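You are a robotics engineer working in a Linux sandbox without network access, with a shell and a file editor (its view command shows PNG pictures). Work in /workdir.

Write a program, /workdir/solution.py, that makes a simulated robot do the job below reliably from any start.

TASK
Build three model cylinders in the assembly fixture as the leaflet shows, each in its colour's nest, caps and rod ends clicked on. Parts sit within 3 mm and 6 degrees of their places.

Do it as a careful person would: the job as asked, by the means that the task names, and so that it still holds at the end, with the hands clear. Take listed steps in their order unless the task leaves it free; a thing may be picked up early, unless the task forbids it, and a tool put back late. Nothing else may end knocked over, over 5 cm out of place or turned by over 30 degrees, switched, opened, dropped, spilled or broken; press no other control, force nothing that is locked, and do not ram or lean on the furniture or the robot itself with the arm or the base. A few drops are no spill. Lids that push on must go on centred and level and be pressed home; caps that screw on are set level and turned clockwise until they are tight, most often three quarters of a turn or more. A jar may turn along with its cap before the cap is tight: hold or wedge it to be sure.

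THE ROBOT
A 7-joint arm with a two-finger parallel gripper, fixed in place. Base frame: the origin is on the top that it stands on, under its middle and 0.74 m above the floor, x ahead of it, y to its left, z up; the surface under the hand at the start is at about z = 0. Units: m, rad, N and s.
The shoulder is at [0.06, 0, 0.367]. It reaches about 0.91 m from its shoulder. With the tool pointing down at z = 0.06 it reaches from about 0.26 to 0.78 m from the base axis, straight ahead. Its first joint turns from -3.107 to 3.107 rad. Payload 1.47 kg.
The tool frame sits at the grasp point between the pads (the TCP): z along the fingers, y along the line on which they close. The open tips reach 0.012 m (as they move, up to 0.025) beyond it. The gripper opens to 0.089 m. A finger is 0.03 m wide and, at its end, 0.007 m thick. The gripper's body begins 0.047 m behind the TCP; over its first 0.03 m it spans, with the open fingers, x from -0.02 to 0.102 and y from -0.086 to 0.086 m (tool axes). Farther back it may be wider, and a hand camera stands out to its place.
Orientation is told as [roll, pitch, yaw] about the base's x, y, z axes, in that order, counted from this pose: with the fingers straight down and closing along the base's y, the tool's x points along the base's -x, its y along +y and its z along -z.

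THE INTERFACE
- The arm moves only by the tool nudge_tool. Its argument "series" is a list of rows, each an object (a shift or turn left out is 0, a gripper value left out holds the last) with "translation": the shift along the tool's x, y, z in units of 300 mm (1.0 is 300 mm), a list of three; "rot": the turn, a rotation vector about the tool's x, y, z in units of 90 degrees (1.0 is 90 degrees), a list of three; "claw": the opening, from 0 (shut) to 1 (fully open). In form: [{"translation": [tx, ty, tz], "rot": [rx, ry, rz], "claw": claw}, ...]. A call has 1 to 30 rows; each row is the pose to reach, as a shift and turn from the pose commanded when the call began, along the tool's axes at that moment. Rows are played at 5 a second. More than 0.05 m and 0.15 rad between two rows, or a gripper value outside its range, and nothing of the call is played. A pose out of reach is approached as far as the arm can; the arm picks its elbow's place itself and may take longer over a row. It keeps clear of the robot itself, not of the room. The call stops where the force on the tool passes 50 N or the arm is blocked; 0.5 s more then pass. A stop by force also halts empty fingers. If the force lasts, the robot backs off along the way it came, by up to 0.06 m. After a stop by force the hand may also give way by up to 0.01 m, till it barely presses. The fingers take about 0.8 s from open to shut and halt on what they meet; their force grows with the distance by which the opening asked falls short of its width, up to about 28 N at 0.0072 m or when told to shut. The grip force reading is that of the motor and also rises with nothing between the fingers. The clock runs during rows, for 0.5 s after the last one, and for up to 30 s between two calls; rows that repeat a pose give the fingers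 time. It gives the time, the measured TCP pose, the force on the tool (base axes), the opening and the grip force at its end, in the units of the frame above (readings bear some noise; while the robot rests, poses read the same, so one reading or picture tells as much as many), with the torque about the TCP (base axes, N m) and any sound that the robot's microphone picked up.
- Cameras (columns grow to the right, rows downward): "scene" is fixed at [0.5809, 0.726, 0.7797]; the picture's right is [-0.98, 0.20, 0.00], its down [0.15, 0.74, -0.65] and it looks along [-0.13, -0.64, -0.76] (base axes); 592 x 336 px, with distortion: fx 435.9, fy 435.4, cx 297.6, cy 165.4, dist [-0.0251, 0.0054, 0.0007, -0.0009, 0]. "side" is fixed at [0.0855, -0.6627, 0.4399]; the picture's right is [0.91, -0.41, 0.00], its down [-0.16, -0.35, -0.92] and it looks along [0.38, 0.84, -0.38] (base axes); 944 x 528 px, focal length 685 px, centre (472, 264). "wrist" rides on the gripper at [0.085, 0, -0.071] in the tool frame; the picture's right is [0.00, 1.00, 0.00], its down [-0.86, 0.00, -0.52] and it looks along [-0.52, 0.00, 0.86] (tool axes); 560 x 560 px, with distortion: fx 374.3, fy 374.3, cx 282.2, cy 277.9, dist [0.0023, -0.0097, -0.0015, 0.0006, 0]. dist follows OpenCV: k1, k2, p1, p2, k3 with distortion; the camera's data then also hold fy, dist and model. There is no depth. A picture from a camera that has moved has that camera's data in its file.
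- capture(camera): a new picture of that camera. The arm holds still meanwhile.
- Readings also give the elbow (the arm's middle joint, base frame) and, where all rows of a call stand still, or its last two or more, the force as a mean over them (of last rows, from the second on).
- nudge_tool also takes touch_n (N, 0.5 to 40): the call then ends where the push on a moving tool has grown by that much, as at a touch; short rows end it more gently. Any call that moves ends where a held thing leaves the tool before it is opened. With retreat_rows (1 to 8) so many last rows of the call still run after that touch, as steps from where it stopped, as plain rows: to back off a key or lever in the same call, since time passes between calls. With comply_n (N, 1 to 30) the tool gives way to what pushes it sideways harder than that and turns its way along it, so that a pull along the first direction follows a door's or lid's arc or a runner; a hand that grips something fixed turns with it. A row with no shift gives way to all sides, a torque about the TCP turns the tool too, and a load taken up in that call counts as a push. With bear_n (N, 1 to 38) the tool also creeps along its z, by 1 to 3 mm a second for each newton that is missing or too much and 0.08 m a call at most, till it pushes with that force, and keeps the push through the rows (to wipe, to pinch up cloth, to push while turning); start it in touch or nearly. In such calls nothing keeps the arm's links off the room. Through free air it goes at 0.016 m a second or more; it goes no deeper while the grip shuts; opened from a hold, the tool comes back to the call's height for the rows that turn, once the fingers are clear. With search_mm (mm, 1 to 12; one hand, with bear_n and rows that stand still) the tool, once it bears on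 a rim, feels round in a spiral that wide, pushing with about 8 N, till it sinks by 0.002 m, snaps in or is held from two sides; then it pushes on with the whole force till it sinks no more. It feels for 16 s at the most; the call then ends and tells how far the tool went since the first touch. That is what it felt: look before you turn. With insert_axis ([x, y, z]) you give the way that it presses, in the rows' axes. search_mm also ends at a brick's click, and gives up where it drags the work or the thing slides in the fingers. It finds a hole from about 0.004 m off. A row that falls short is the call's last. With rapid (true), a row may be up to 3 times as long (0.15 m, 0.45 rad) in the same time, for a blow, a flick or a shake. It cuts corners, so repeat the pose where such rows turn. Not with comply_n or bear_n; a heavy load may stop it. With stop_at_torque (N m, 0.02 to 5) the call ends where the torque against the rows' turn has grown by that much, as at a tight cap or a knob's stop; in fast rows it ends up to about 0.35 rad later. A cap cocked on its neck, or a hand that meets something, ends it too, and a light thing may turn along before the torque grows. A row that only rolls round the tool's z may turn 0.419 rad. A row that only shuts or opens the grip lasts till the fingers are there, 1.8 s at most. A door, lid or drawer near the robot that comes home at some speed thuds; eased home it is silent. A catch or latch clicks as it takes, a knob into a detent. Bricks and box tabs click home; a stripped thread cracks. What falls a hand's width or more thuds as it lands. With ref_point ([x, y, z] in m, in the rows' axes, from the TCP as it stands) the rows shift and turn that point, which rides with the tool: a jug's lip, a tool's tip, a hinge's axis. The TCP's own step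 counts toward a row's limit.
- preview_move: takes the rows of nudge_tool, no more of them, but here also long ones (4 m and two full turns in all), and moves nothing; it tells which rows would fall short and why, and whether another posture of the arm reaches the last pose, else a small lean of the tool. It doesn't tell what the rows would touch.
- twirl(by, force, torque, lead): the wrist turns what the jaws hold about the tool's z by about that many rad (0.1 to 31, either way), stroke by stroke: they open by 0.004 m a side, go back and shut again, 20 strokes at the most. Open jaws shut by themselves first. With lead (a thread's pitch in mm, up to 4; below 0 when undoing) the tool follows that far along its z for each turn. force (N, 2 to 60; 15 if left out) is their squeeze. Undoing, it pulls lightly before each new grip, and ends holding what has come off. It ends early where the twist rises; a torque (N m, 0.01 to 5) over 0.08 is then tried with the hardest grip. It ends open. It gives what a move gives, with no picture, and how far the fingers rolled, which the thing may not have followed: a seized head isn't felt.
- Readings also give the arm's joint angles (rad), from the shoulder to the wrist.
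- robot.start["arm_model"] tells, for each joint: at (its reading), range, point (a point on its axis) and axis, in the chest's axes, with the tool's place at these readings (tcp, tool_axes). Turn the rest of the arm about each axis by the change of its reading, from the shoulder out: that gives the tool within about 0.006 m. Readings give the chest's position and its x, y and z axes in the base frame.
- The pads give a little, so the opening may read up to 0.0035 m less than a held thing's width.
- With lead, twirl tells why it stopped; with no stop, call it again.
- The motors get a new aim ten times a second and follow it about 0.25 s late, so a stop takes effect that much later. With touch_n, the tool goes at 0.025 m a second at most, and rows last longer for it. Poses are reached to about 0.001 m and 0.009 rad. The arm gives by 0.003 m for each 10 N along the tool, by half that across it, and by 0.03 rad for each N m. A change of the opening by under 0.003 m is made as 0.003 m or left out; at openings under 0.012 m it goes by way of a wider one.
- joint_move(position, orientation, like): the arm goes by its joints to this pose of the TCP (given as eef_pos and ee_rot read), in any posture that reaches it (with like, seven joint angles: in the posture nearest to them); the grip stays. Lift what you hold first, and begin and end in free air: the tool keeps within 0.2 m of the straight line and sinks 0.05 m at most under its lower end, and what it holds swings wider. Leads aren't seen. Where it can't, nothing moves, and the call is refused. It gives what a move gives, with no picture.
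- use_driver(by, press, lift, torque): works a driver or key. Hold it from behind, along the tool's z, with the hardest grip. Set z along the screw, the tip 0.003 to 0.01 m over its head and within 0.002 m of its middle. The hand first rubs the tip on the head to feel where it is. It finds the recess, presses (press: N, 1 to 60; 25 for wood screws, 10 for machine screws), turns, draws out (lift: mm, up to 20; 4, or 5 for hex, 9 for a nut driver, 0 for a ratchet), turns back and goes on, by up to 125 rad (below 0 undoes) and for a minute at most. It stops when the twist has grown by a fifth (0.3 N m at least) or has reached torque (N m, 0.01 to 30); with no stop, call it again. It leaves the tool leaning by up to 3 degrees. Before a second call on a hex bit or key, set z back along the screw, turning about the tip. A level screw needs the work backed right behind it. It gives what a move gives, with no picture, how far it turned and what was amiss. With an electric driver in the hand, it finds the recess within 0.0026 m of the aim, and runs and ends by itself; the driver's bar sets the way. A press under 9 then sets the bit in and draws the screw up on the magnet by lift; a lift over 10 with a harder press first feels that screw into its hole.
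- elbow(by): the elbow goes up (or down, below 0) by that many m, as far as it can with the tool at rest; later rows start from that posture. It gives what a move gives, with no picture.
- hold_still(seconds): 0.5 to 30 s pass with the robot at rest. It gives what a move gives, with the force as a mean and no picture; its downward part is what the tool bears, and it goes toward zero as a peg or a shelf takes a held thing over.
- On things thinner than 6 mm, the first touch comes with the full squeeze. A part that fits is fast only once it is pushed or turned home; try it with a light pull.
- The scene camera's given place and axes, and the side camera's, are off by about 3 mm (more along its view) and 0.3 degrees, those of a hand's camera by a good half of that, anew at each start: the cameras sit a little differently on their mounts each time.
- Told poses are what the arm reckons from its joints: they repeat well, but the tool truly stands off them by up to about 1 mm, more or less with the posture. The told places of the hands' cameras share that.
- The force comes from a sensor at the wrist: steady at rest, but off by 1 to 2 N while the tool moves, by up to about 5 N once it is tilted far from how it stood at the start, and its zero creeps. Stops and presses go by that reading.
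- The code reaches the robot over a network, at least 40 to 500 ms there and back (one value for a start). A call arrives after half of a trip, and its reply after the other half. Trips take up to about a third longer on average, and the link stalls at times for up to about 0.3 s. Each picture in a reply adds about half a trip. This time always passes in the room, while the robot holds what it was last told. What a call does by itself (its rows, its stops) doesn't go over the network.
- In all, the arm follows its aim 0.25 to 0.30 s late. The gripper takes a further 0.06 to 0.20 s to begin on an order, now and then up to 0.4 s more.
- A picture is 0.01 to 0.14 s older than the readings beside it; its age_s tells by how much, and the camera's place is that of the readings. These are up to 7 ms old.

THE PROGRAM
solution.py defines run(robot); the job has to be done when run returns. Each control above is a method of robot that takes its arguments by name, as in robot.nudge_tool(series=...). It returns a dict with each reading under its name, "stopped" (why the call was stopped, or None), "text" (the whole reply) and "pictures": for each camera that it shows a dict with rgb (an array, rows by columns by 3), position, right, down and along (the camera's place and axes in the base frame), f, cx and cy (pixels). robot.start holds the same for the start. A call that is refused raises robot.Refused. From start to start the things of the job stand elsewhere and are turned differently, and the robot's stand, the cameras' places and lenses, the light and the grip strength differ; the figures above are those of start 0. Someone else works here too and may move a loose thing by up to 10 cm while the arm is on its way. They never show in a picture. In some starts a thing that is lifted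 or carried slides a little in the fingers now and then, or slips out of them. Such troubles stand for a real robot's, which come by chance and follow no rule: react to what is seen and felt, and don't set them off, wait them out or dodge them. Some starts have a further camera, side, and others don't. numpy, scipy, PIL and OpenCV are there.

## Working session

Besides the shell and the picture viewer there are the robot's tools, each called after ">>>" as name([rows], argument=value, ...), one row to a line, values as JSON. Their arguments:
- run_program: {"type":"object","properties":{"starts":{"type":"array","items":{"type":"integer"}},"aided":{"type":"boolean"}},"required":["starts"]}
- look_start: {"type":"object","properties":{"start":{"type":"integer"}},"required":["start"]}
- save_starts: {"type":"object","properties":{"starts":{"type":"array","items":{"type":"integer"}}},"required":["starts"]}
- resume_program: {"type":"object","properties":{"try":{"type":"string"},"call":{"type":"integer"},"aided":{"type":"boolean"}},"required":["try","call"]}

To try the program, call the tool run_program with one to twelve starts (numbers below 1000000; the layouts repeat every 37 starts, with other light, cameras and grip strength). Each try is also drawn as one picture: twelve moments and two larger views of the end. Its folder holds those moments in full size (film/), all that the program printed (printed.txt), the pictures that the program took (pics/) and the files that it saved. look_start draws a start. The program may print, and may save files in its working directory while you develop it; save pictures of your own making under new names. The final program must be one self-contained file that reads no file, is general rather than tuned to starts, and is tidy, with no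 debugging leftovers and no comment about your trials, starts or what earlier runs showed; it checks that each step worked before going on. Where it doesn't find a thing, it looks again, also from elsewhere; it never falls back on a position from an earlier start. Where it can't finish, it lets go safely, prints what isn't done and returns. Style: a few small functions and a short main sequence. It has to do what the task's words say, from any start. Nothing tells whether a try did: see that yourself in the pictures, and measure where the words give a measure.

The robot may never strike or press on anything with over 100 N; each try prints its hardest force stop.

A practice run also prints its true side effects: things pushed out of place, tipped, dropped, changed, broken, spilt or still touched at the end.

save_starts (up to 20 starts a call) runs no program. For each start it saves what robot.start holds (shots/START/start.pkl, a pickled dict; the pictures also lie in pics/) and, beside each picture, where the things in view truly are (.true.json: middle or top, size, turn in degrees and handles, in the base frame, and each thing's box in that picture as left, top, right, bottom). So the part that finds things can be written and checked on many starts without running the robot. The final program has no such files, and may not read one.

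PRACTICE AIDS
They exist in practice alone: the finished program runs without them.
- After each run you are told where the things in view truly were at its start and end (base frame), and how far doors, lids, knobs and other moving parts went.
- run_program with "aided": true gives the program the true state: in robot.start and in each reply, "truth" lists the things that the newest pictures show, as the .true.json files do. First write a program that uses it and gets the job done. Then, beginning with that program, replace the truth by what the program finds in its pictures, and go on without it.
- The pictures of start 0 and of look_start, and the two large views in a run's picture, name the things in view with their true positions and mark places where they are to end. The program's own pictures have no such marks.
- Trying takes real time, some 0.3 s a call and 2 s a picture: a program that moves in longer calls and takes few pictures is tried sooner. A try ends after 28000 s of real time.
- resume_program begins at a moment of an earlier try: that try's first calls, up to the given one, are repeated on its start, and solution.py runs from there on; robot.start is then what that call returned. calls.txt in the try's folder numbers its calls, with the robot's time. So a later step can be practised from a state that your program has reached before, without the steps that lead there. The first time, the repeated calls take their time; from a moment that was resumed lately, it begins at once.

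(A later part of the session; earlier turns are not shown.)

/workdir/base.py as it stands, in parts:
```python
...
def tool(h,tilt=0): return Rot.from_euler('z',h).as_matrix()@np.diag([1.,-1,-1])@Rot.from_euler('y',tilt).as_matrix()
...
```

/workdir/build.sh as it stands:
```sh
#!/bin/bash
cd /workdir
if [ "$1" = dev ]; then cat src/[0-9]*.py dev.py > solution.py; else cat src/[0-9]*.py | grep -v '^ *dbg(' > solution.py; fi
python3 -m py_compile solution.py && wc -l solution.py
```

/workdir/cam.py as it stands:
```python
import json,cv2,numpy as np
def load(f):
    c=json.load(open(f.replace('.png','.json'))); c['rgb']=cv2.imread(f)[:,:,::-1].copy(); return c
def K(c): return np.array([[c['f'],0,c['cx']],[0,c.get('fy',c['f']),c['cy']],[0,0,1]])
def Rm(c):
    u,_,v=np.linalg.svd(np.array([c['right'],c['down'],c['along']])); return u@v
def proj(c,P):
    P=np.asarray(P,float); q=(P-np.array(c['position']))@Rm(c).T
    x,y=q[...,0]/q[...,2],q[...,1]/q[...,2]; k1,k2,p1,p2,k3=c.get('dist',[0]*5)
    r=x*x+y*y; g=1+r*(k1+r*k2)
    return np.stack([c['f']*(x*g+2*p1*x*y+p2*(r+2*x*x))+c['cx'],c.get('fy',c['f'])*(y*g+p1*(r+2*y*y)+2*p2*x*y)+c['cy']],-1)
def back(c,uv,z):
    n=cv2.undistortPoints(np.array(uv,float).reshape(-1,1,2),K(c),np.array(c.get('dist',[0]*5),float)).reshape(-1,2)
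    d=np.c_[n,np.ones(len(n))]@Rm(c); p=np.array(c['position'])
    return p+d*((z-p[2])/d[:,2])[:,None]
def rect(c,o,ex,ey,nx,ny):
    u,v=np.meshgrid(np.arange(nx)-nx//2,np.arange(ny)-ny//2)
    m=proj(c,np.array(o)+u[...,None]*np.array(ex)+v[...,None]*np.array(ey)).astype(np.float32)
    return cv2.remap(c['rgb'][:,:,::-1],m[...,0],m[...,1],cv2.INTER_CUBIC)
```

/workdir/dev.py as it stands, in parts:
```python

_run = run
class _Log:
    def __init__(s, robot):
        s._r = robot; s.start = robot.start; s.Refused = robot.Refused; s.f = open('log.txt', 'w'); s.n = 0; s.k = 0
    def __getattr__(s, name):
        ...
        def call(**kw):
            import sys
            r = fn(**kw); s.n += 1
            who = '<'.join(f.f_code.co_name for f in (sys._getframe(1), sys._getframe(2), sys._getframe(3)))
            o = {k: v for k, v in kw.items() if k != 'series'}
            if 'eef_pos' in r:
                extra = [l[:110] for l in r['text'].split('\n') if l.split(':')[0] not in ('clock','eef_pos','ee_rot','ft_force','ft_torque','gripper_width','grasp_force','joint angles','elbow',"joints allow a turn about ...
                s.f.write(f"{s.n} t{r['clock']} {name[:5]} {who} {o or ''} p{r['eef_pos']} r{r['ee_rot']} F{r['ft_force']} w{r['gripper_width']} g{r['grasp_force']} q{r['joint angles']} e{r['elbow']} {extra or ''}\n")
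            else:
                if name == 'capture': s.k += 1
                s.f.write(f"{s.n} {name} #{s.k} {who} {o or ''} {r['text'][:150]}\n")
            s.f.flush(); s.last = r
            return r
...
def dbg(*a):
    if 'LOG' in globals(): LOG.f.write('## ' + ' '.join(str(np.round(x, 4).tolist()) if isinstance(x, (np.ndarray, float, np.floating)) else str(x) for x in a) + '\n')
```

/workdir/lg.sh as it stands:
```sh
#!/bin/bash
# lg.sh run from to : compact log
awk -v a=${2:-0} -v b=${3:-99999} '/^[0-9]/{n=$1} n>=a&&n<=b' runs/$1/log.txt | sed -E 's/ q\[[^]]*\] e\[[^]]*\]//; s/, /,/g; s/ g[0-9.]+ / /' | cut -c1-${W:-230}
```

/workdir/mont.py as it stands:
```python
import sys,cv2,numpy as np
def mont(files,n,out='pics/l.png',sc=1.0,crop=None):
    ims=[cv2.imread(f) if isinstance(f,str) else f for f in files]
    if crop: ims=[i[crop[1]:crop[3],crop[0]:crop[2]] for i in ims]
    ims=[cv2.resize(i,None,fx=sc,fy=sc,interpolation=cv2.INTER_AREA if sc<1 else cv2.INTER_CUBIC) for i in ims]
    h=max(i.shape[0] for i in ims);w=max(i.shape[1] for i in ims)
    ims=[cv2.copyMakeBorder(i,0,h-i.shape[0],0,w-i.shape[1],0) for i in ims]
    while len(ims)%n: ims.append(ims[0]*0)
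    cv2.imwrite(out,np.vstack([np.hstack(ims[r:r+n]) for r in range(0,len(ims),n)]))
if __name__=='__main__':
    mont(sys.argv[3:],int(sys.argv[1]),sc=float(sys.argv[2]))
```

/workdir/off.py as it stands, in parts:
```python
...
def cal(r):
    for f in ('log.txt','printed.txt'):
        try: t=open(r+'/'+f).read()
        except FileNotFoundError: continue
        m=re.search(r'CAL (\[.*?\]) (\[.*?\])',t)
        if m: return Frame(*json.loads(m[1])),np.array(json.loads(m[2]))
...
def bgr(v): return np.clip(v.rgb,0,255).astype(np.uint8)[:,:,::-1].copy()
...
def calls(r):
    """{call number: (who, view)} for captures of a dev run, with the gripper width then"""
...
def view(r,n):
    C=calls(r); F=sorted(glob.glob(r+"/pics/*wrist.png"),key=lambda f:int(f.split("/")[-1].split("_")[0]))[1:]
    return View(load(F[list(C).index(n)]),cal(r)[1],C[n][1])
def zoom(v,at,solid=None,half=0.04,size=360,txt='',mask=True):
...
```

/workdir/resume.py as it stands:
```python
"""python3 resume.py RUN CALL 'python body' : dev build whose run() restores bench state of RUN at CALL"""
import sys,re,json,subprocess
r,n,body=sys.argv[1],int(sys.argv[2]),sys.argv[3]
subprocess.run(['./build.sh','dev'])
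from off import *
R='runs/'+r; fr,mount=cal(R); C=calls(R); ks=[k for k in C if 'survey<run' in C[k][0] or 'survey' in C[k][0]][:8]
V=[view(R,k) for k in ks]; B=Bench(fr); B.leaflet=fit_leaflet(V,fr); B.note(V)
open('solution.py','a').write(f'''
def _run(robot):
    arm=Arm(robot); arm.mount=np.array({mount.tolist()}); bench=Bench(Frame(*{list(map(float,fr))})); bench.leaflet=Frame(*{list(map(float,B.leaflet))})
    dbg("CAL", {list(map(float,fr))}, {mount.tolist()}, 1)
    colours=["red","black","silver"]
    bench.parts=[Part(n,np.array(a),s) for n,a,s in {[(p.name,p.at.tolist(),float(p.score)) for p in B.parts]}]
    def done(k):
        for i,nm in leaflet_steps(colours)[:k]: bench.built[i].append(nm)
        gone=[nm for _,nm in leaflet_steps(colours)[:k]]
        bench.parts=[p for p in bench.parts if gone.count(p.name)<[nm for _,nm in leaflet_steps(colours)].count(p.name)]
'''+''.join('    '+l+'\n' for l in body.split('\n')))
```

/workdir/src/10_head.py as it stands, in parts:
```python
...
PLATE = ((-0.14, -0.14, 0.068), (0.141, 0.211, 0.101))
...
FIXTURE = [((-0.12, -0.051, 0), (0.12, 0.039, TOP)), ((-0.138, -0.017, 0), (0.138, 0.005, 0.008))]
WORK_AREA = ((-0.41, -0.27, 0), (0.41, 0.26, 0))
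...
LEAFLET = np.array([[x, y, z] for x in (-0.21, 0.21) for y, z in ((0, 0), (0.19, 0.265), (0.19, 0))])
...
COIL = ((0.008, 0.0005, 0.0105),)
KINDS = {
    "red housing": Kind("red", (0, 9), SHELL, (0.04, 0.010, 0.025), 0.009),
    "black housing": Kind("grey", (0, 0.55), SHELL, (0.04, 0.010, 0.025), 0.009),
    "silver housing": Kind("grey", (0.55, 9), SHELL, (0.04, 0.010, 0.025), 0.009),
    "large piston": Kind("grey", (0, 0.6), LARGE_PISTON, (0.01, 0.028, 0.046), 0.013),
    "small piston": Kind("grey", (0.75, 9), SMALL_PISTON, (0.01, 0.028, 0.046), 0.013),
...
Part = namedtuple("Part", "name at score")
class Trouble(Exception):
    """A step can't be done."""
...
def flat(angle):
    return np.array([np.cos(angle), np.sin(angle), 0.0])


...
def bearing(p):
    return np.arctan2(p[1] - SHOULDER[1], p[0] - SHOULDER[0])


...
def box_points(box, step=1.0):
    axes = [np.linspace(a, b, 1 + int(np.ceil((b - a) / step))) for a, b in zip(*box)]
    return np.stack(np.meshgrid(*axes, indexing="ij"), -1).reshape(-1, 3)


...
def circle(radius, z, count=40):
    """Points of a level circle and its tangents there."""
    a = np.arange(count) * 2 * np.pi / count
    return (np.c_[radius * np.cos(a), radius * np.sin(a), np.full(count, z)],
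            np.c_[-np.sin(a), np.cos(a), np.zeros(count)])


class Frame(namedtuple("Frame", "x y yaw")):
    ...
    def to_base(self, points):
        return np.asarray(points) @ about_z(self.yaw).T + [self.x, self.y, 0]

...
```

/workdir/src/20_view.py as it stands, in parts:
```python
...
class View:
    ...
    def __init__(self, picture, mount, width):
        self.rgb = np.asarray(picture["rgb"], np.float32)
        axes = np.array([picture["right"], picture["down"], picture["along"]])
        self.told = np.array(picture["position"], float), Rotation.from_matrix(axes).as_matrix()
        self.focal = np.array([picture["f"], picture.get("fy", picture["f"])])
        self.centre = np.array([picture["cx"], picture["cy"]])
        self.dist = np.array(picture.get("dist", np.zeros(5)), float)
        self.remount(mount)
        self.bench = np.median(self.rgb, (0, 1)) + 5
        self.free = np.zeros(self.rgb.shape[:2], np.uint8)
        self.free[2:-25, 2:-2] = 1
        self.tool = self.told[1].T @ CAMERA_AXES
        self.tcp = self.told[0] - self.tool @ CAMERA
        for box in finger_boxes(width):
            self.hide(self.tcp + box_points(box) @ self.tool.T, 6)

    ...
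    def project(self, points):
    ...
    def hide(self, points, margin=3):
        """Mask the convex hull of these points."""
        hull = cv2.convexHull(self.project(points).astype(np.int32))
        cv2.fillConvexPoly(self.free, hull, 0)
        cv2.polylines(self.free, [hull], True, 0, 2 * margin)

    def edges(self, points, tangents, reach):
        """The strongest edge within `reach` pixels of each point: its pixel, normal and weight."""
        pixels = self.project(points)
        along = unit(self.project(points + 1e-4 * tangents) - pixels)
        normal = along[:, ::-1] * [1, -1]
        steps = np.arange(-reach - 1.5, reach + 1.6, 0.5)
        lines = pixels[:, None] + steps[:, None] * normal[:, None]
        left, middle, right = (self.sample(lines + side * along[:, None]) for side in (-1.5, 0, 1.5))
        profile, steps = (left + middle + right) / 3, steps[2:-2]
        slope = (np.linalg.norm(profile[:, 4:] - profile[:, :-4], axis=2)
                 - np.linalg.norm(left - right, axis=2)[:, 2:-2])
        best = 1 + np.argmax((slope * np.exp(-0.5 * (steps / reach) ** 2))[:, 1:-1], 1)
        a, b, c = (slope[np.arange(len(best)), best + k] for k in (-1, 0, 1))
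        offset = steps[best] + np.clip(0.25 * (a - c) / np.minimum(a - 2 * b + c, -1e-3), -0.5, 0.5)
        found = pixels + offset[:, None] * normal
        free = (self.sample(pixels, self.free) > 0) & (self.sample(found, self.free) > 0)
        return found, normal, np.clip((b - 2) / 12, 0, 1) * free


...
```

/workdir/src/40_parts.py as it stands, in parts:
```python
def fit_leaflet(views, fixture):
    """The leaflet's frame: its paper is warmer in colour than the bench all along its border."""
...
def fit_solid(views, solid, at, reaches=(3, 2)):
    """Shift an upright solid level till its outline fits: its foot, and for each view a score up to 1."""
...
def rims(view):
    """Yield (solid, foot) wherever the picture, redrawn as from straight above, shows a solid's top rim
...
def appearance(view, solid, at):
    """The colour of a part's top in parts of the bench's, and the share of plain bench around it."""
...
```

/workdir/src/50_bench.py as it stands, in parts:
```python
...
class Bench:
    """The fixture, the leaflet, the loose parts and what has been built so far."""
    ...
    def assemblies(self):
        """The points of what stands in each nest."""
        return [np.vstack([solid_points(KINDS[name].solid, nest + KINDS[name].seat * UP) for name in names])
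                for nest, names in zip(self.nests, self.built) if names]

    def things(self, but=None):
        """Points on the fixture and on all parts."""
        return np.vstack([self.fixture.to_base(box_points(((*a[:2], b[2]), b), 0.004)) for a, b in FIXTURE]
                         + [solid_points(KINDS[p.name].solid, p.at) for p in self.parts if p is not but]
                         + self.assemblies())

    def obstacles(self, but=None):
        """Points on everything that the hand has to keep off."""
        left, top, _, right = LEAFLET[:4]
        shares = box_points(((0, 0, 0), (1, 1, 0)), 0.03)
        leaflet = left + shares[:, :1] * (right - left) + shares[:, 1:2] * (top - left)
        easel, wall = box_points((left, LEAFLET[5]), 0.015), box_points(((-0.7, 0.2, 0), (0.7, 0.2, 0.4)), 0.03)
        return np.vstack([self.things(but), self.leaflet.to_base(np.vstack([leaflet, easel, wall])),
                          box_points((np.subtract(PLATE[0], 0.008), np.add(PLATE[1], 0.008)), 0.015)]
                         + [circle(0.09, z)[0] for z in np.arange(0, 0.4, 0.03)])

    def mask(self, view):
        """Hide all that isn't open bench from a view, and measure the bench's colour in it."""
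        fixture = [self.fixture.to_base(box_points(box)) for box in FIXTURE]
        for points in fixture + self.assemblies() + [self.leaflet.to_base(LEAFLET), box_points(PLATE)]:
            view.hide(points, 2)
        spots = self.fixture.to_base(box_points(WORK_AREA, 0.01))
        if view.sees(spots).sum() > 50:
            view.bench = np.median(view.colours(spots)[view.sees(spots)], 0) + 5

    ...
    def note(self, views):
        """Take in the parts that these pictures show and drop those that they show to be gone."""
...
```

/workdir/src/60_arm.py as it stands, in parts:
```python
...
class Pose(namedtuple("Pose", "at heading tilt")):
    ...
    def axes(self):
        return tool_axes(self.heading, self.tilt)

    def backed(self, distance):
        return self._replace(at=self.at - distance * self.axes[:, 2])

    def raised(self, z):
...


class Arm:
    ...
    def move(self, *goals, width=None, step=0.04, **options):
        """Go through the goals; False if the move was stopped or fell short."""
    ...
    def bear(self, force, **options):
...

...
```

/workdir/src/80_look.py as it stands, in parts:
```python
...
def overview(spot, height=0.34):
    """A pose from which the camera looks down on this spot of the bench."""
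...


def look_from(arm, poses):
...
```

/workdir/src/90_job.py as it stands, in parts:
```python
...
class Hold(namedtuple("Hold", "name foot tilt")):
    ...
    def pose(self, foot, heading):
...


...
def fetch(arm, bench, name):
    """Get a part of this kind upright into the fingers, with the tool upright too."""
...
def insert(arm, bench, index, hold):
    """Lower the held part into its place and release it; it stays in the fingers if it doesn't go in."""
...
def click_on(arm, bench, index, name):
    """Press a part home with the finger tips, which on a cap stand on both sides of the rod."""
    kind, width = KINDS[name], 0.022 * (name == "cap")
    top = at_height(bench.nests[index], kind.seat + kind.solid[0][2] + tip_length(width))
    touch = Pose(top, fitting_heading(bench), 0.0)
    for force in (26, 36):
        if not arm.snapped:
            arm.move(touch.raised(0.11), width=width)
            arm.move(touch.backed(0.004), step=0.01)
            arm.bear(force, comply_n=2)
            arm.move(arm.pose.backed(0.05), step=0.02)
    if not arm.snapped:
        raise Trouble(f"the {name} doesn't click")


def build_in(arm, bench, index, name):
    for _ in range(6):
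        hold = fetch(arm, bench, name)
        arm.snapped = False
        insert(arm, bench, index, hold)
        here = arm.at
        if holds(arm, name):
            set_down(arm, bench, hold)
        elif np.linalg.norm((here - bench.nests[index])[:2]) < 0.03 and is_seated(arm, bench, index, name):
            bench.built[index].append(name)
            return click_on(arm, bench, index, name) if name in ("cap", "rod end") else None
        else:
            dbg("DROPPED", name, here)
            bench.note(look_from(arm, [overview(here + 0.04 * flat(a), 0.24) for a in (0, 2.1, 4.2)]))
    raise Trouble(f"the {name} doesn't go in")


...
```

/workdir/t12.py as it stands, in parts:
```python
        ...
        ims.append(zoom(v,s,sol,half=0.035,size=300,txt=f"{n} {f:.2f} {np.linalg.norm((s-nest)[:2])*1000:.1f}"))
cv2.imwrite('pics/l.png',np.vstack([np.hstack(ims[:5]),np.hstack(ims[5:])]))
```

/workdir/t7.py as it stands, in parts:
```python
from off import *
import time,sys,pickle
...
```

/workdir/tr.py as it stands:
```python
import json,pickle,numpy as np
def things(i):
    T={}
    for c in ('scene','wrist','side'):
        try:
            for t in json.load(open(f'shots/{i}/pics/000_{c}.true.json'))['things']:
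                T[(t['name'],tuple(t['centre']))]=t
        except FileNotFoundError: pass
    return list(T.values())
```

>>> run_program(starts=[1,3,7,10])

```text
start 1: the program ran to its end; ended at 556 s after 260 calls; force stops 0; side effects: none; picture: runs/019_start1/film.png
truly, at the start (base frame, m): red housing middle [0.614, 0.066, 0.013], turned -5.0 degrees; large piston middle [0.49, 0.2, 0.024], turned -111.0 degrees; short spring middle [0.731, 0.239, 0.006], turned 37.0 degrees; black housing middle [0.646, 0.452, 0.013], turned -15.0 degrees; small piston middle [0.673, 0.294, 0.024], turned 167.0 degrees; short spring middle [0.491, -0.026, 0.006], turned -51.0 degrees; silver housing middle [0.674, 0.111, 0.013], turned -137.0 degrees; large piston middle [0.559, 0.017, 0.024], turned -48.0 degrees; short spring middle [0.392, 0.241, 0.006], turned 69.0 degrees; blue cap middle [0.346, 0.072, 0.006], turned 36.0 degrees; rod end middle [0.514, -0.114, 0.009], turned -178.0 degrees; blue cap middle [0.351, 0.157, 0.006], turned 129.0 degrees; rod end middle [0.359, -0.21, 0.009], turned 151.0 degrees; blue cap middle [0.417, -0.111, 0.006], turned -151.0 degrees; rod end middle [0.304, -0.06, 0.009], turned -132.0 degrees; leaflet middle [0.722, -0.093, 0.133], turned -133.0 degrees
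truly, at the end (base frame, m): red housing middle [0.529, 0.143, 0.022], turned -57.0 degrees; large piston middle [0.529, 0.143, 0.037], turned -179.0 degrees; short spring middle [0.422, 0.037, 0.025], turned -35.0 degrees; black housing middle [0.475, 0.09, 0.022], turned -94.0 degrees; small piston middle [0.475, 0.09, 0.037], turned 107.0 degrees; short spring middle [0.53, 0.143, 0.025], turned -93.0 degrees; silver housing middle [0.422, 0.037, 0.022], turned 170.0 degrees; large piston middle [0.422, 0.037, 0.037], turned -95.0 degrees; short spring middle [0.476, 0.09, 0.025], turned -6.0 degrees; blue cap middle [0.475, 0.09, 0.037], turned 20.0 degrees; rod end middle [0.422, 0.037, 0.062], turned 129.0 degrees; blue cap middle [0.422, 0.037, 0.037], turned 54.0 degrees; rod end middle [0.475, 0.091, 0.062], turned 143.0 degrees; blue cap middle [0.529, 0.143, 0.038], turned 180.0 degrees; rod end middle [0.529, 0.144, 0.062], turned -162.0 degrees; leaflet middle [0.722, -0.093, 0.133], turned -133.0 degrees

start 3: the program ran to its end; ended at 396 s after 203 calls; force stops 0; side effects: none; picture: runs/019_start3/film.png
truly, at the start (base frame, m): red housing middle [0.268, 0.341, 0.013], turned -16.0 degrees; large piston middle [0.152, 0.299, 0.024], turned 73.0 degrees; short spring middle [0.259, 0.289, 0.006], turned 152.0 degrees; black housing middle [0.12, 0.437, 0.013], turned 32.0 degrees; small piston middle [0.359, 0.296, 0.024], turned -130.0 degrees; short spring middle [0.601, 0.139, 0.006], turned -123.0 degrees; silver housing middle [0.253, 0.108, 0.013], turned 157.0 degrees; large piston middle [0.393, 0.087, 0.024], turned -111.0 degrees; short spring middle [0.352, 0.389, 0.006], turned -161.0 degrees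; blue cap middle [0.634, 0.283, 0.006], turned -51.0 degrees; rod end middle [0.564, 0.293, 0.009], turned 82.0 degrees; blue cap middle [0.576, 0.014, 0.006], turned -155.0 degrees; rod end middle [0.729, 0.085, 0.009], turned -24.0 degrees; blue cap middle [0.469, 0.309, 0.006], turned -108.0 degrees; rod end middle [0.562, 0.386, 0.009], turned -96.0 degrees
truly, at the end (base frame, m): red housing middle [0.375, 0.223, 0.022], turned 12.0 degrees; large piston middle [0.525, 0.223, 0.037], turned 88.0 degrees; short spring middle [0.376, 0.223, 0.025], turned -164.0 degrees; black housing middle [0.45, 0.223, 0.022], turned 39.0 degrees; small piston middle [0.449, 0.222, 0.037], turned -85.0 degrees; short spring middle [0.45, 0.224, 0.025], turned -59.0 degrees; silver housing middle [0.525, 0.223, 0.022], turned -142.0 degrees; large piston middle [0.375, 0.223, 0.037], turned -36.0 degrees; short spring middle [0.352, 0.389, 0.006], turned -161.0 degrees; blue cap middle [0.634, 0.283, 0.006], turned -51.0 degrees; rod end middle [0.564, 0.293, 0.009], turned 82.0 degrees; blue cap middle [0.576, 0.014, 0.006], turned -155.0 degrees; rod end middle [0.729, 0.085, 0.009], turned -24.0 degrees; blue cap middle [0.469, 0.309, 0.006], turned -108.0 degrees; rod end middle [0.562, 0.386, 0.009], turned -96.0 degrees; leaflet middle [0.45, 0.536, 0.133], turned 0.0 degrees
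Not done: the spring can't be picked up

start 7: the program ran to its end; ended at 629 s after 314 calls; force stops 0; side effects: none; picture: runs/019_start7/film.png
truly, at the start (base frame, m): red housing middle [0.721, 0.166, 0.013], turned -120.0 degrees; large piston middle [0.441, 0.197, 0.024], turned -159.0 degrees; short spring middle [0.602, 0.455, 0.006], turned -79.0 degrees; black housing middle [0.747, 0.387, 0.013], turned -13.0 degrees; small piston middle [0.736, 0.242, 0.024], turned 18.0 degrees; short spring middle [0.578, 0.032, 0.006], turned -10.0 degrees; silver housing middle [0.34, 0.068, 0.013], turned -29.0 degrees; large piston middle [0.843, 0.285, 0.024], turned 76.0 degrees; short spring middle [0.488, -0.024, 0.006], turned 3.0 degrees; blue cap middle [0.554, 0.242, 0.006], turned -160.0 degrees; rod end middle [0.345, -0.088, 0.009], turned -65.0 degrees; blue cap middle [0.321, 0.001, 0.006], turned -137.0 degrees; rod end middle [0.431, -0.141, 0.009], turned 91.0 degrees; blue cap middle [0.198, -0.033, 0.006], turned 151.0 degrees; rod end middle [0.399, 0.104, 0.009], turned 100.0 degrees
truly, at the end (base frame, m): red housing middle [0.528, 0.143, 0.022], turned -179.0 degrees; large piston middle [0.423, 0.037, 0.037], turned 126.0 degrees; short spring middle [0.422, 0.035, 0.025], turned -155.0 degrees; black housing middle [0.475, 0.09, 0.022], turned -79.0 degrees; small piston middle [0.476, 0.09, 0.037], turned -51.0 degrees; silver housing middle [0.423, 0.037, 0.022], turned -58.0 degrees; large piston middle [0.529, 0.143, 0.037], turned 7.0 degrees; blue cap middle [0.423, 0.037, 0.037], turned 123.0 degrees; rod end middle [0.529, 0.143, 0.062], turned -94.0 degrees; blue cap middle [0.475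, 0.09, 0.037], turned 178.0 degrees; rod end middle [0.476, 0.09, 0.062], turned 68.0 degrees; blue cap middle [0.528, 0.143, 0.037], turned 124.0 degrees; rod end middle [0.423, 0.037, 0.061], turned 92.0 degrees; leaflet middle [0.71, -0.083, 0.133], turned -135.0 degrees

start 10: the program ran to its end; ended at 531 s after 282 calls; force stops 0; side effects: none; picture: runs/019_start10/film.png
truly, at the start (base frame, m): red housing middle [0.672, 0.099, 0.013], turned 159.0 degrees; large piston middle [0.614, 0.45, 0.024], turned -30.0 degrees; short spring middle [0.331, -0.119, 0.006], turned -107.0 degrees; black housing middle [0.729, 0.238, 0.013], turned -1.0 degrees; small piston middle [0.871, 0.22, 0.024], turned -36.0 degrees; short spring middle [0.671, 0.281, 0.006], turned 174.0 degrees; silver housing middle [0.554, 0.335, 0.013], turned 63.0 degrees; large piston middle [0.523, 0.403, 0.024], turned 124.0 degrees; short spring middle [0.545, 0.016, 0.006], turned -89.0 degrees; blue cap middle [0.351, 0.227, 0.006], turned -97.0 degrees; rod end middle [0.423, 0.197, 0.009], turned -94.0 degrees; blue cap middle [0.457, -0.05, 0.006], turned -85.0 degrees; rod end middle [0.293, 0.034, 0.009], turned 41.0 degrees; blue cap middle [0.418, -0.121, 0.006], turned -177.0 degrees; rod end middle [0.5, 0.04, 0.009], turned 14.0 degrees
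truly, at the end (base frame, m): red housing middle [0.564, 0.178, 0.022], turned 106.0 degrees; large piston middle [0.564, 0.178, 0.037], turned -114.0 degrees; short spring middle [0.51, 0.125, 0.025], turned -125.0 degrees; black housing middle [0.51, 0.126, 0.022], turned -69.0 degrees; small piston middle [0.511, 0.126, 0.037], turned -96.0 degrees; short spring middle [0.458, 0.072, 0.025], turned 98.0 degrees; silver housing middle [0.458, 0.072, 0.022], turned -19.0 degrees; large piston middle [0.458, 0.073, 0.037], turned 33.0 degrees; short spring middle [0.564, 0.177, 0.025], turned -134.0 degrees; blue cap middle [0.458, 0.072, 0.037], turned -180.0 degrees; rod end middle [0.564, 0.178, 0.062], turned -170.0 degrees; blue cap middle [0.565, 0.178, 0.038], turned -123.0 degrees; rod end middle [0.511, 0.126, 0.061], turned -11.0 degrees; blue cap middle [0.511, 0.125, 0.038], turned 100.0 degrees; rod end middle [0.458, 0.073, 0.062], turned 6.0 degrees; leaflet middle [0.732, -0.096, 0.133], turned -135.0 degrees
```

```bash
cd /workdir; python3 sm.py 019_start1 019_start3 019_start7 019_start10
```

```text
== 019_start1
 p30 p34 low 0.1 seat 0.8,-0.4 0.83 @42
 p42(t0.25) p46(t0.25) SETDOWN p53 p57 low 0.4 seat 0.1,-0.0 0.74 @65
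 p65 p69 low 0.1 seat 0.6,-0.5 0.89 @77
 p77 p81 low 0.1 seat 0.4,-0.4 0.69 @89
 p89 p93 p101(t0.45) p105(t0.45) SETDOWN p112 p116 low 0.0 seat 1.1,-0.7 0.64 @124
 p124 p128 low 0.3 seat 0.5,-0.4 0.63 @136
 p136 p140 low -0.3 seat -0.1,-0.9 0.76 @148
 p148 p152 low -0.6 seat 0.5,-0.9 0.57 @160
 p161 p166 low -0.1 seat -0.9,0.3 0.68 @174
 p174 p178 low 1.2 <snap> seat -0.3,-0.6 0.83 @186
 p186 p190 low 1.6 seat 0.5,-0.7 0.87 @198
 <snap> bear F[-2.9,-0.1,26.1] LEFT@202 p202 p206 low 1.2 seat -0.1,-0.7 0.86 @214
 <snap> bear F[-2.5,-0.5,27.8] LEFT@218 p218 p222 low 0.7 <snap> seat -0.4,-0.6 0.77 @232
 p232 p236 low 7.5 low 0.6 <snap> seat -1.2,-0.1 0.78 @245
 p245 p250 low 6.9 low 0.8 <snap> seat -0.3,-0.2 0.80 @259

== 019_start3
 p30 p34 low 5.5 low 0.8 seat 0.3,0.3 0.90 @43
 p43 p47 low 0.2 seat 0.4,0.5 0.88 @56
 p57 p62 low -0.0 seat 0.4,-0.5 0.87 @70
 p70 p74 low -0.1 seat -2.6,-0.3 0.57 @82
 p82 p86 low 0.1 seat -0.4,-1.0 0.48 @94
 p95 p100 low -0.1 seat -1.5,-0.4 0.60 @109
 p109 p118 p122 low 0.2 seat -0.9,0.4 0.78 @130
 p130 p134 low -0.4 seat -0.0,0.2 0.71 @142
 p142 p150 p158 p166 p174 p182 p190 p198
== 019_start7
 p30 p34 low 0.0 seat 0.4,0.7 0.85 @42
 p42(t0.45) p46(t0.45) LEFT@50 p68(t0.45) p72(t0.45) LEFT@75 p81(t0.45) p85(t0.45) SETDOWN p92 p96 low -0.4 seat -0.3,0.6 0.81 @104
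 p104 p108 low -0.5 seat 0.5,0.4 0.90 @116
 p117(t0.65) p122(t0.65) SETDOWN p129 p133 low -0.3 seat 0.3,0.5 0.73 @141
 p142 p147 low 0.1 seat 0.7,0.9 0.57 @155
 p155 p159 low -0.2 seat -0.6,0.3 0.50 @167
 p167 p171 low -0.7 seat 0.1,0.4 0.74 @179
 p179 p183 low -0.1 seat 0.3,0.4 0.63 @191
 p192 p197 low 0.1 seat -1.5,0.8 0.80 @206
 p207(t-0.3) p212(t-0.3) SETDOWN p220 p224 low 1.3 seat -0.2,-0.1 0.87 @232
 <snap> bear F[-3.3,-1.7,26.3] LEFT@236 p236 p240 low 1.9 seat 0.6,0.2 0.92 @248
 <snap> bear F[-2.4,-0.1,27.2] p252 p256 low 1.3 seat -0.1,0.2 0.89 @264
 <snap> bear F[-2.4,0.1,25.7] p268 p272 low 6.5 low 0.3 <snap> seat -0.1,-0.2 0.76 @282
 p282 p287 low 0.5 <snap> seat -0.1,0.0 0.78 @296
 p296 p300 low 0.8 seat 0.3,0.0 0.82 @309
 <snap> bear F[-3.4,-0.6,27.7]
== 019_start10
 p30 p34 low 0.2 seat 0.0,0.4 0.86 @42
 p43 p48 low 0.2 seat 1.2,0.8 0.85 @56
 p72 p76 low 0.6 seat 0.5,0.3 0.82 @84
 p85 p90 low -0.1 seat -0.1,-0.3 0.72 @98
 p99(t0.65) p104(t0.65) SETDOWN p111 p115 low -0.4 seat 1.3,-0.6 0.69 @123
 p123 p127 low -0.9 seat -1.1,-0.2 0.54 @135
 p135 p139 low -0.8 seat -0.4,0.2 0.78 @147
 p147 p151 low -0.3 seat -0.1,0.3 0.75 @159
 p159 p163 low -0.6 seat 0.1,-0.3 0.82 @171
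 p171 p175 LEFT@179 DROPPED cap [0.5448, 0.0526, 0.0524] p185 p189 low 1.0 <snap> seat -0.2,-0.0 0.89 @198
 p198 p202 low 0.8 <snap> seat -0.4,-0.4 0.94 @210
 p210 p214 low 1.2 seat 0.2,-0.2 0.92 @222
 <snap> bear F[-2.4,-0.5,26.7] LEFT@226 p226 p230 p238 p242 low 5.9 low 0.1 <snap> seat 0.5,0.2 0.83 @252
 p252 p256 low -0.1 seat -0.3,-0.4 0.84 @264
 <snap> bear F[-2.9,-1.0,25.5] p268 p272 low 6.1 low 0.8 <snap> seat -0.1,-0.3 0.78 @281
```

```bash
cd /workdir; W=200 ./lg.sh 019_start3 142 152; cat > t13.py <<'E'
from off import *
import sys
ims=[]; r='runs/'+sys.argv[1]
for n in map(int,sys.argv[2:]):
    im=bgr(view(r,n)); cv2.putText(im,f"{r[-6:]} {n}",(2,14),0,0.5,(255,255,0)); ims.append(cv2.resize(im,(470,470)))
while len(ims)%4 and len(ims)>4: ims.append(0*ims[0])
cv2.imwrite('pics/l.png',np.vstack([np.hstack(ims[i:i+4]) for i in range(0,len(ims),4)]))
E
python3 t13.py 019_start3 144 146 148 150
```

```text
142 capture #42 look<is_seated<build_in {'camera': 'wrist'} taken
## seated spring [-0.0091,0.213,-0.0001] 0.7077 False
## plan spring [0.3508,0.3878,0.0] 0.5898 (array([0.3508,0.3878,0.027 ]),np.float64(-0.01),0) 0.005
143 t296.6 nudge move<travel<look_closely  p[0.3504,0.3877,0.1023] r[-0.002,0.002,-1.226] F[-0.4,0.2,-0.8] w0.0276 
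144 capture #43 look<look_closely<pick {'camera': 'wrist'} taken
145 t299.7 nudge move<look_closely<pick  p[0.3505,0.3879,0.1021] r[0.002,0.0,-2.225] F[-0.3,0.1,-0.8] w0.0276 
146 capture #44 look<look_closely<pick {'camera': 'wrist'} taken
147 t302.6 nudge move<look_from<find_part  p[0.2792,0.3833,0.2151] r[0.002,0.182,-2.095] F[-0.2,-0.1,-0.8] w0.0888 
148 capture #45 look<look_from<find_part {'camera': 'wrist'} taken
149 t304.7 nudge move<look_from<find_part  p[0.3664,0.3177,0.2145] r[0.0,0.18,-2.335] F[-0.5,0.0,-0.7] w0.0888 
150 capture #46 look<look_from<find_part {'camera': 'wrist'} taken
## plan spring [0.351,0.3886,0.0] 0.5111 (array([0.351 ,0.3886,0.027 ]),np.float64(-0.01),0) 0.005
151 t309.9 nudge move<travel<look_closely  p[0.3509,0.3885,0.1026] r[-0.002,0.0,-1.227] F[-0.3,0.1,-0.4] w0.0276 
152 capture #47 look<look_closely<pick {'camera': 'wrist'} taken
```

View /workdir/pics/l.png

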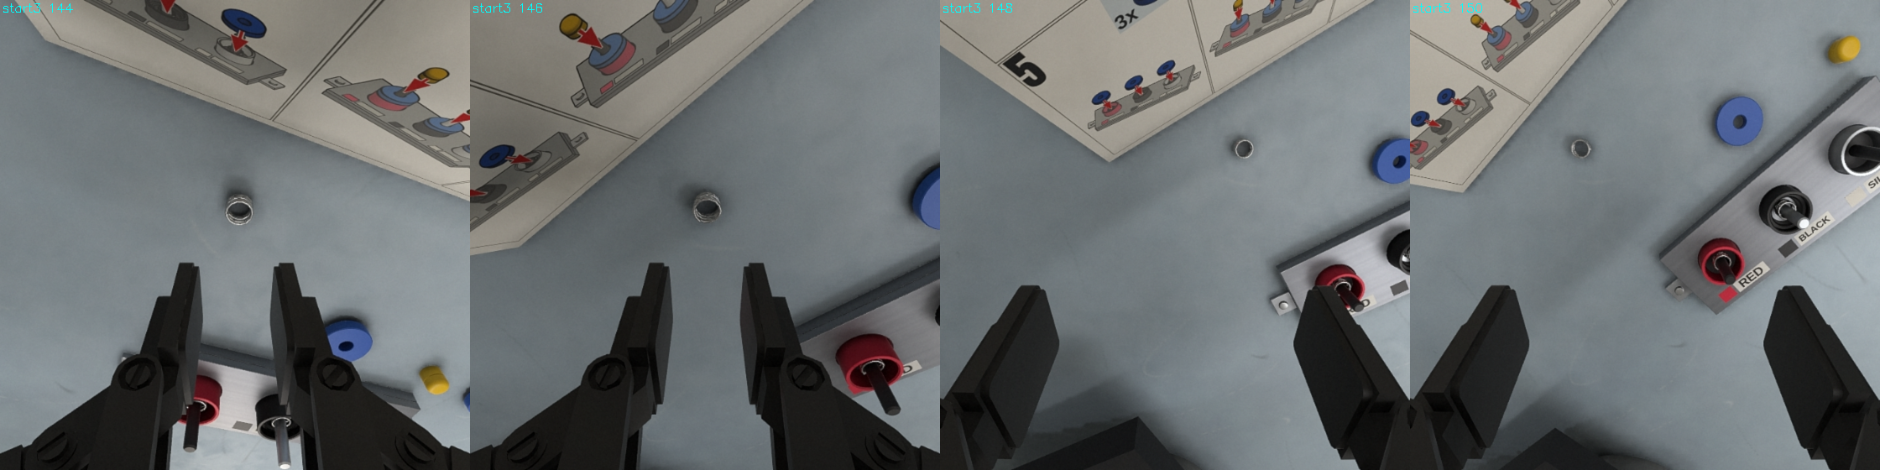

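```bash
cd /workdir; cat > t14.py <<'E'
from off import *
import sys
# appearance statistics of all close looks
for r in sorted(glob.glob('runs/01[459]_start*')):
    fr,m=cal(r); C=calls(r); L=open(r+'/log.txt').read().split('\n'); last=None; out={}
    for i,l in enumerate(L):
        mm=re.match(r'## plan ([a-z ]+) (\[.*?\])',l)
        if mm: last=(mm[1],np.array(json.loads(mm[2]))); V=[]
        if 'capture' in l and 'look_closely' in l:
            V.append(view(r,int(l.split()[0])))
            if len(V)==2 and ('piston' in last[0] or 'spring' in last[0] or 'housing' in last[0]):
                sol=KINDS[last[0]].solid; at,f=fit_solid(V,sol,last[1])
                if f.min()>0.25:
                    A=[appearance(v,sol,at) for v in V]
                    out.setdefault(last[0],[]).append(f"{np.mean([a[0][1] for a in A]):.2f}({f.mean():.2f}*{np.mean([a[1] for a in A]):.2f})")
    print(r); [print('   ',k,' '.join(v[:5])) for k,v in out.items() if 'red' not in k]
E
python3 t14.py
```

```text
runs/014_start0
    black housing 0.20(0.76*0.85)
    silver housing 0.96(0.87*0.89)
    large piston 0.35(0.72*0.87) 0.30(0.77*0.89)
    small piston 1.29(0.78*0.76)
    spring 0.78(0.45*0.95) 0.60(0.72*0.95) 0.78(0.58*0.84) 0.72(0.49*0.95)
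runs/014_start10
runs/014_start18
    black housing 0.31(0.94*0.94)
    silver housing 0.87(0.87*0.87)
    large piston 0.39(0.71*0.86) 0.41(0.77*0.92)
    small piston 1.16(0.76*0.78)
    spring 0.76(0.58*0.93) 0.79(0.63*0.91) 0.74(0.58*0.89) 0.79(0.69*0.90)
runs/015_start1
    black housing 0.36(0.91*1.00) 0.15(0.71*0.87)
    silver housing 0.82(0.84*0.82)
    large piston 0.41(0.77*0.62) 0.43(0.78*0.88)
    small piston 1.07(0.72*0.91)
    spring 0.75(0.66*0.90) 0.76(0.49*0.90) 0.77(0.64*0.95) 0.69(0.57*0.93)
runs/015_start2
    black housing 0.24(0.82*0.83)
    silver housing 0.98(0.85*0.77)
    large piston 0.39(0.77*0.84) 0.37(0.80*0.83)
    small piston 1.06(0.68*0.88)
    spring 0.59(0.62*0.95) 0.53(0.61*0.94) 0.58(0.67*0.89) 0.74(0.50*0.92)
runs/015_start3
    black housing 0.18(0.87*0.77)
    silver housing 0.96(0.72*0.89)
    large piston 0.28(0.80*0.84) 0.31(0.76*0.83)
    small piston 0.99(0.71*0.88)
    spring 0.71(0.69*0.97) 0.70(0.70*0.90) 0.72(0.69*0.88) 0.75(0.64*0.88) 0.73(0.65*0.88)
runs/015_start7
    black housing 0.36(0.98*0.89) 0.22(0.78*0.82)
    silver housing 1.12(0.95*0.82)
    large piston 0.36(0.76*0.93) 0.41(0.79*0.90) 0.40(0.78*0.88)
    small piston 1.09(0.72*0.88)
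runs/019_start1
    black housing 0.35(0.91*1.00) 0.16(0.74*0.86)
    silver housing 0.84(0.84*0.83)
    large piston 0.41(0.74*0.62) 0.42(0.77*0.88)
    small piston 1.05(0.62*0.89) 1.89(0.81*0.89) 0.96(0.61*0.91)
    spring 0.69(0.60*0.93) 0.75(0.46*0.95) 0.75(0.69*0.88)
runs/019_start10
    black housing 0.24(0.89*0.82)
    silver housing 0.81(0.94*0.89)
    large piston 0.34(0.77*0.88) 0.39(0.80*0.88)
    small piston 1.03(0.76*0.95) 1.03(0.80*0.88)
    spring 0.69(0.65*0.95) 0.68(0.69*0.96) 0.74(0.60*0.93)
runs/019_start3
    black housing 0.19(0.90*0.76)
    silver housing 0.95(0.70*0.88)
    large piston 0.28(0.81*0.85) 0.31(0.77*0.82)
    small piston 0.99(0.70*0.90)
    spring 0.75(0.58*0.88) 0.67(0.63*0.89) 0.70(0.78*0.96) 0.76(0.61*0.88) 0.71(0.75*0.88)
runs/019_start7
    black housing 0.36(0.97*0.89) 0.37(0.99*0.93) 0.36(0.99*0.93) 0.17(0.73*0.83)
    silver housing 1.11(0.94*0.84)
    large piston 0.37(0.75*0.93) 0.38(0.72*0.85) 0.40(0.76*0.89)
    small piston 1.13(0.79*0.88)
    spring 0.73(0.69*0.93) 0.69(0.57*0.93) 0.76(0.68*0.93)
```

```bash
cd /workdir; cat > t15.py <<'E'
from off import *
import sys
R='runs/019_start3'; fr,m=cal(R); C=calls(R); V=[view(R,k) for k in C if 'survey' in C[k][0]][:8]
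B=Bench(fr); B.leaflet=fit_leaflet(V,fr)
V=[view(R,144),view(R,146)]
B.parts=[Part('spring',np.array([0.3508,0.3878,0]),0.0)]
B.note(V); print(B.parts)
for v in V:
    print([(s[0][0],a.round(4)) for s,a in rims(v) if np.linalg.norm(a-[0.351,0.388,0])<0.02])
    for at in [p.at for p in B.parts if p.name=='spring']+[np.array([0.352,0.389,0])]: print(fit_solid([v],COIL,at), appearance(v,COIL,at))
ims=[zoom(v,B.parts[0].at if B.parts[0].name=='spring' else np.array([0.352,0.389,0]),COIL,half=0.02) for v in V]
cv2.imwrite('pics/l.png',np.hstack(ims))
E
python3 t15.py
```

```text
[Part(name='spring', at=array([0.3508, 0.3878, 0.    ]), score=0.0)]
[]
(array([0.3508, 0.3878, 0.    ]), array([0.], dtype=float32)) (array([1., 1., 1.]), 0.0)
(array([0.352, 0.389, 0.   ]), array([0.], dtype=float32)) (array([1., 1., 1.]), 0.0)
[]
(array([0.3508, 0.3878, 0.    ]), array([0.], dtype=float32)) (array([1., 1., 1.]), 0.0)
(array([0.352, 0.389, 0.   ]), array([0.], dtype=float32)) (array([1., 1., 1.]), 0.0)
```

```bash
cd /workdir; python3 - <<'E'
s=open('src/20_view.py').read()
old=s[s.index('        """Mask the convex hull'):s.index('    def edges(')]
new='''        """Mask the convex hull of those points that are in or near the field of view."""
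        q = (points - self.eye) @ self.axes.T
        points = points[abs(q[:, :2]).max(1) < 1.5 * q[:, 2]]
        if len(points):
            hull = cv2.convexHull(self.project(points).astype(np.int32))
            cv2.fillConvexPoly(self.free, hull, 0)
            cv2.polylines(self.free, [hull], True, 0, 2 * margin)

'''
s=s.replace(old,new).replace("self.hide(self.tcp + box_points(box) @ self.tool.T, 6)","self.hide(self.tcp + box_points(box, 0.01) @ self.tool.T, 6)"); open('src/20_view.py','w').write(s)
s=open('src/50_bench.py').read()
old=s[s.index('    def obstacles('):s.index('        spots = self.fixture.to_base(box_points(WORK_AREA')]
new='''    def easel(self):
        """Points on the leaflet and on the floor of its easel."""
        left, top, _, right = LEAFLET[:4]
        shares = box_points(((0, 0, 0), (1, 1, 0)), 0.03)
        paper = left + shares[:, :1] * (right - left) + shares[:, 1:2] * (top - left)
        return self.leaflet.to_base(np.vstack([paper, box_points((left, LEAFLET[5]), 0.015)]))

    def obstacles(self, but=None):
        """Points on everything that the hand has to keep off."""
        wall = self.leaflet.to_base(box_points(((-0.7, 0.2, 0), (0.7, 0.2, 0.4)), 0.03))
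        plate = box_points((np.subtract(PLATE[0], 0.008), np.add(PLATE[1], 0.008)), 0.015)
        column = [circle(0.09, z)[0] for z in np.arange(0, 0.4, 0.03)]
        return np.vstack([self.things(but), self.easel(), wall, plate] + column)

    def mask(self, view):
        """Hide all that isn't open bench from a view, and measure the bench's colour in it."""
        fixture = [self.fixture.to_base(box_points(box, 0.02)) for box in FIXTURE]
        for points in fixture + self.assemblies() + [self.easel(), box_points(PLATE, 0.02)]:
            view.hide(points, 2)
'''
s=s.replace(old,new); open('src/50_bench.py','w').write(s)
s=open('src/90_job.py').read()
old=s[s.index('    for force in (26, 36):'):s.index('def build_in(')]
new='''    for force in (26, 36):
        arm.move(touch.raised(0.11), width=width)
        arm.move(touch.backed(0.004), step=0.01)
        arm.bear(force, comply_n=2)
        arm.move(arm.pose.backed(0.05), step=0.02)
        if arm.snapped:
            return
    raise Trouble(f"the {name} doesn't click")


'''
s=s.replace(old,new); open('src/90_job.py','w').write(s)
E
python3 t15.py; python3 t7.py 2>&1 | tail -30 | cut -c1-200
```

```text
[Part(name='spring', at=array([0.3513581 , 0.38764617, 0.        ]), score=np.float64(0.5837919521505235))]
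[(0.008, array([0.3538, 0.3832, 0.    ])), (0.008, array([0.3528, 0.3858, 0.    ])), (0.008, array([0.3519, 0.3883, 0.    ])), (0.0119, array([0.3522, 0.3902, 0.    ])), (0.009, array([0.3487, 0.3968, 0.    ]))]
(array([0.35208238, 0.38728393, 0.        ]), array([0.56455345])) (array([0.8166628, 0.7786628, 0.7439927], dtype=float32), np.float64(0.875))
(array([0.35198804, 0.38780037, 0.        ]), array([0.66191797])) (array([0.84292835, 0.79521435, 0.7482428 ], dtype=float32), np.float64(0.8833333333333333))
[(0.008, array([0.3475, 0.3837, 0.    ])), (0.008, array([0.3492, 0.3858, 0.    ])), (0.008, array([0.3508, 0.388 , 0.    ])), (0.0119, array([0.3535, 0.3851, 0.    ])), (0.009, array([0.3546, 0.3912, 0.    ]))]
(array([0.35101367, 0.38742751, 0.        ]), array([0.77397863])) (array([0.7590273, 0.7169976, 0.6762978], dtype=float32), np.float64(0.8833333333333333))
(array([0.35101741, 0.38747298, 0.        ]), array([0.73524349])) (array([0.7815715 , 0.73277867, 0.6931357 ], dtype=float32), np.float64(0.925))
010_start0 miss [] fp [('spring', [0.067, -0.212], 0.26)] [(0.49, 'spring'), (0.62, 'spring')] 6.6
010_start2 miss [] fp [] [(0.55, 'silver housing'), (0.62, 'small piston')] 8.4
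009_start3 miss [] fp [('spring', [0.95, 0.195], 0.26)] [(0.53, 'silver housing'), (0.59, 'small piston')] 5.9
010_start4 miss [('spring', array([0.389, 0.447]))] fp [('spring', [0.392, 0.443], 0.57)] [(0.57, 'spring'), (0.61, 'spring')] 5.8
010_start7 miss [] fp [('large piston', [0.096, -0.252], 0.27)] [(0.46, 'spring'), (0.56, 'silver housing')] 6.7
009_start8 miss [] fp [] [(0.58, 'silver housing'), (0.61, 'large piston')] 8.0
010_start10 miss [] fp [('spring', [0.136, -0.211], 0.26)] [(0.61, 'small piston'), (0.62, 'spring')] 6.2
009_start11 miss [] fp [('spring', [-0.052, -0.196], 0.29)] [(0.55, 'spring'), (0.62, 'black housing')] 7.0
010_start12 miss [] fp [('spring', [0.033, -0.318], 0.28)] [(0.65, 'small piston'), (0.66, 'spring')] 6.3
010_start17 miss [] fp [('spring', [0.035, -0.176], 0.26)] [(0.55, 'silver housing'), (0.56, 'spring')] 7.0
010_start18 miss [] fp [] [(0.33, 'rod end'), (0.45, 'spring')] 6.5
010_start19 miss [] fp [('spring', [0.07, -0.283], 0.29)] [(0.55, 'large piston'), (0.56, 'black housing')] 6.3
```

```bash
cd /workdir; python3 - <<'E'
s=open('dev.py').read()
s=s.replace('''            r = fn(**kw); s.n += 1
''','''            if name == 'nudge_tool' and sys._getframe(2).f_code.co_name == 'carry' and sys._getframe(3).f_code.co_name == 'insert':
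                d = DROP()
                if d:
                    rows = kw['series']; T = np.array([x['translation'] for x in rows]) * 0.3
                    far = np.nonzero(np.linalg.norm((T - T[-1])[:, :2], axis=1) > d)[0]; k = min(far[-1] + 1 if len(far) else 0, len(rows) - 1)
                    rows = [dict(x) for x in rows[:k + 2]]; rows[k]['claw'] = min(1, (s.width + 0.008) / 0.0888)
                    fn(series=rows); s.n += 1; s.f.write(f"{s.n} INJECT d={d:.3f}\\n## INJECT {d:.3f}\\n")
                    kw = dict(series=[dict(claw=0.0)]); r = dict(fn(**kw)); r['stopped'] = 'injected'
                else: r = fn(**kw)
            else: r = fn(**kw)
            s.n += 1; s.width = r.get('gripper_width', s.width)
            if name == 'capture' and 'truth' in r: s.f.write('#T ' + json.dumps([(t['name'], t['centre'], t['tilt']) for t in r['truth']]) + '\\n')
''').replace("s.n = 0; s.k = 0","s.n = 0; s.k = 0; s.width = 0").replace("_run = run\n","import json\n_run = run\nRNG = np.random.default_rng(1)\ndef DROP(): return 0\n")
open('dev.py','w').write(s)
E
cat > /tmp/body.txt <<'E'
def drops(steps, lo=0.005, hi=0.06):
    globals()['DROP']=lambda: RNG.uniform(lo,hi)
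    for i,nm in steps:
        hold=fetch(arm,bench,nm); insert(arm,bench,i,hold); here=arm.at; dbg("DROPPED",nm,here)
        look_from(arm,[overview(here+0.07*flat(bearing(here)+a),0.22) for a in (0.8,2.4,4.0,5.6)])
E
python3 resume.py 019_start10 135 "$(cat /tmp/body.txt)
done(6)
drops(leaflet_steps(colours)[6:])"; W=120 ./lg.sh 019_start10 134 136
```

```text
983 solution.py
134 t242.6 nudge move<let_go<insert  p[0.4569,0.0731,0.1154] r[-0.003,0.002,2.353] F[0.1,0.0,-0.1] w0.0215 
135 capture #42 look<is_seated<build_in {'camera': 'wrist'} taken
## seated large piston [-1.0616,-0.1913,0.0025] 0.5408 False
## plan spring [0.5453,0.0169,0.0] 0.721 (array([0.5453,0.0169,0.027 ]),np.float64(-0.04),0) 0.005
136 t247.0 nudge move<travel<look_closely  p[0.5452,0.0163,0.102] r[0.001,0.002,-2.147] F[0.1,-0.4,0.5] w0.0277 
```

>>> resume_program(try="019_start10", call=135, aided=true)

```text
start 10: the program ran to its end; ended at 502 s after 153 calls; force stops 0; side effects: none; picture: runs/020_start10/film.png
truly, at the start (base frame, m): red housing middle [0.672, 0.099, 0.013], turned 159.0 degrees; large piston middle [0.614, 0.45, 0.024], turned -30.0 degrees; short spring middle [0.331, -0.119, 0.006], turned -107.0 degrees; black housing middle [0.729, 0.238, 0.013], turned -1.0 degrees; small piston middle [0.871, 0.22, 0.024], turned -36.0 degrees; short spring middle [0.671, 0.281, 0.006], turned 174.0 degrees; silver housing middle [0.554, 0.335, 0.013], turned 63.0 degrees; large piston middle [0.523, 0.403, 0.024], turned 124.0 degrees; short spring middle [0.545, 0.016, 0.006], turned -89.0 degrees; blue cap middle [0.351, 0.227, 0.006], turned -97.0 degrees; rod end middle [0.423, 0.197, 0.009], turned -94.0 degrees; blue cap middle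 [0.457, -0.05, 0.006], turned -85.0 degrees; rod end middle [0.293, 0.034, 0.009], turned 41.0 degrees; blue cap middle [0.418, -0.121, 0.006], turned -177.0 degrees; rod end middle [0.5, 0.04, 0.009], turned 14.0 degrees
truly, at the end (base frame, m): red housing middle [0.564, 0.179, 0.022], turned 106.0 degrees; large piston middle [0.564, 0.179, 0.037], turned -113.0 degrees; short spring middle [0.452, 0.06, 0.039], turned -122.0 degrees; black housing middle [0.511, 0.125, 0.022], turned -69.0 degrees; small piston middle [0.511, 0.125, 0.037], turned -95.0 degrees; short spring middle [0.564, 0.092, 0.006], turned 92.0 degrees; silver housing middle [0.458, 0.073, 0.022], turned -19.0 degrees; large piston middle [0.457, 0.073, 0.037], turned 33.0 degrees; short spring middle [0.585, 0.152, 0.022], turned -132.0 degrees; blue cap middle [0.498, 0.149, 0.033], turned -165.0 degrees; rod end middle [0.505, 0.229, 0.009], turned -88.0 degrees; blue cap middle [0.462, -0.048, 0.006], turned -94.0 degrees; rod end middle [0.435, 0.096, 0.025], turned -13.0 degrees; blue cap middle [0.558, 0.102, 0.019], turned 138.0 degrees; rod end middle [0.519, 0.092, 0.025], turned -20.0 degrees; leaflet middle [0.732, -0.096, 0.133], turned -135.0 degrees
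```

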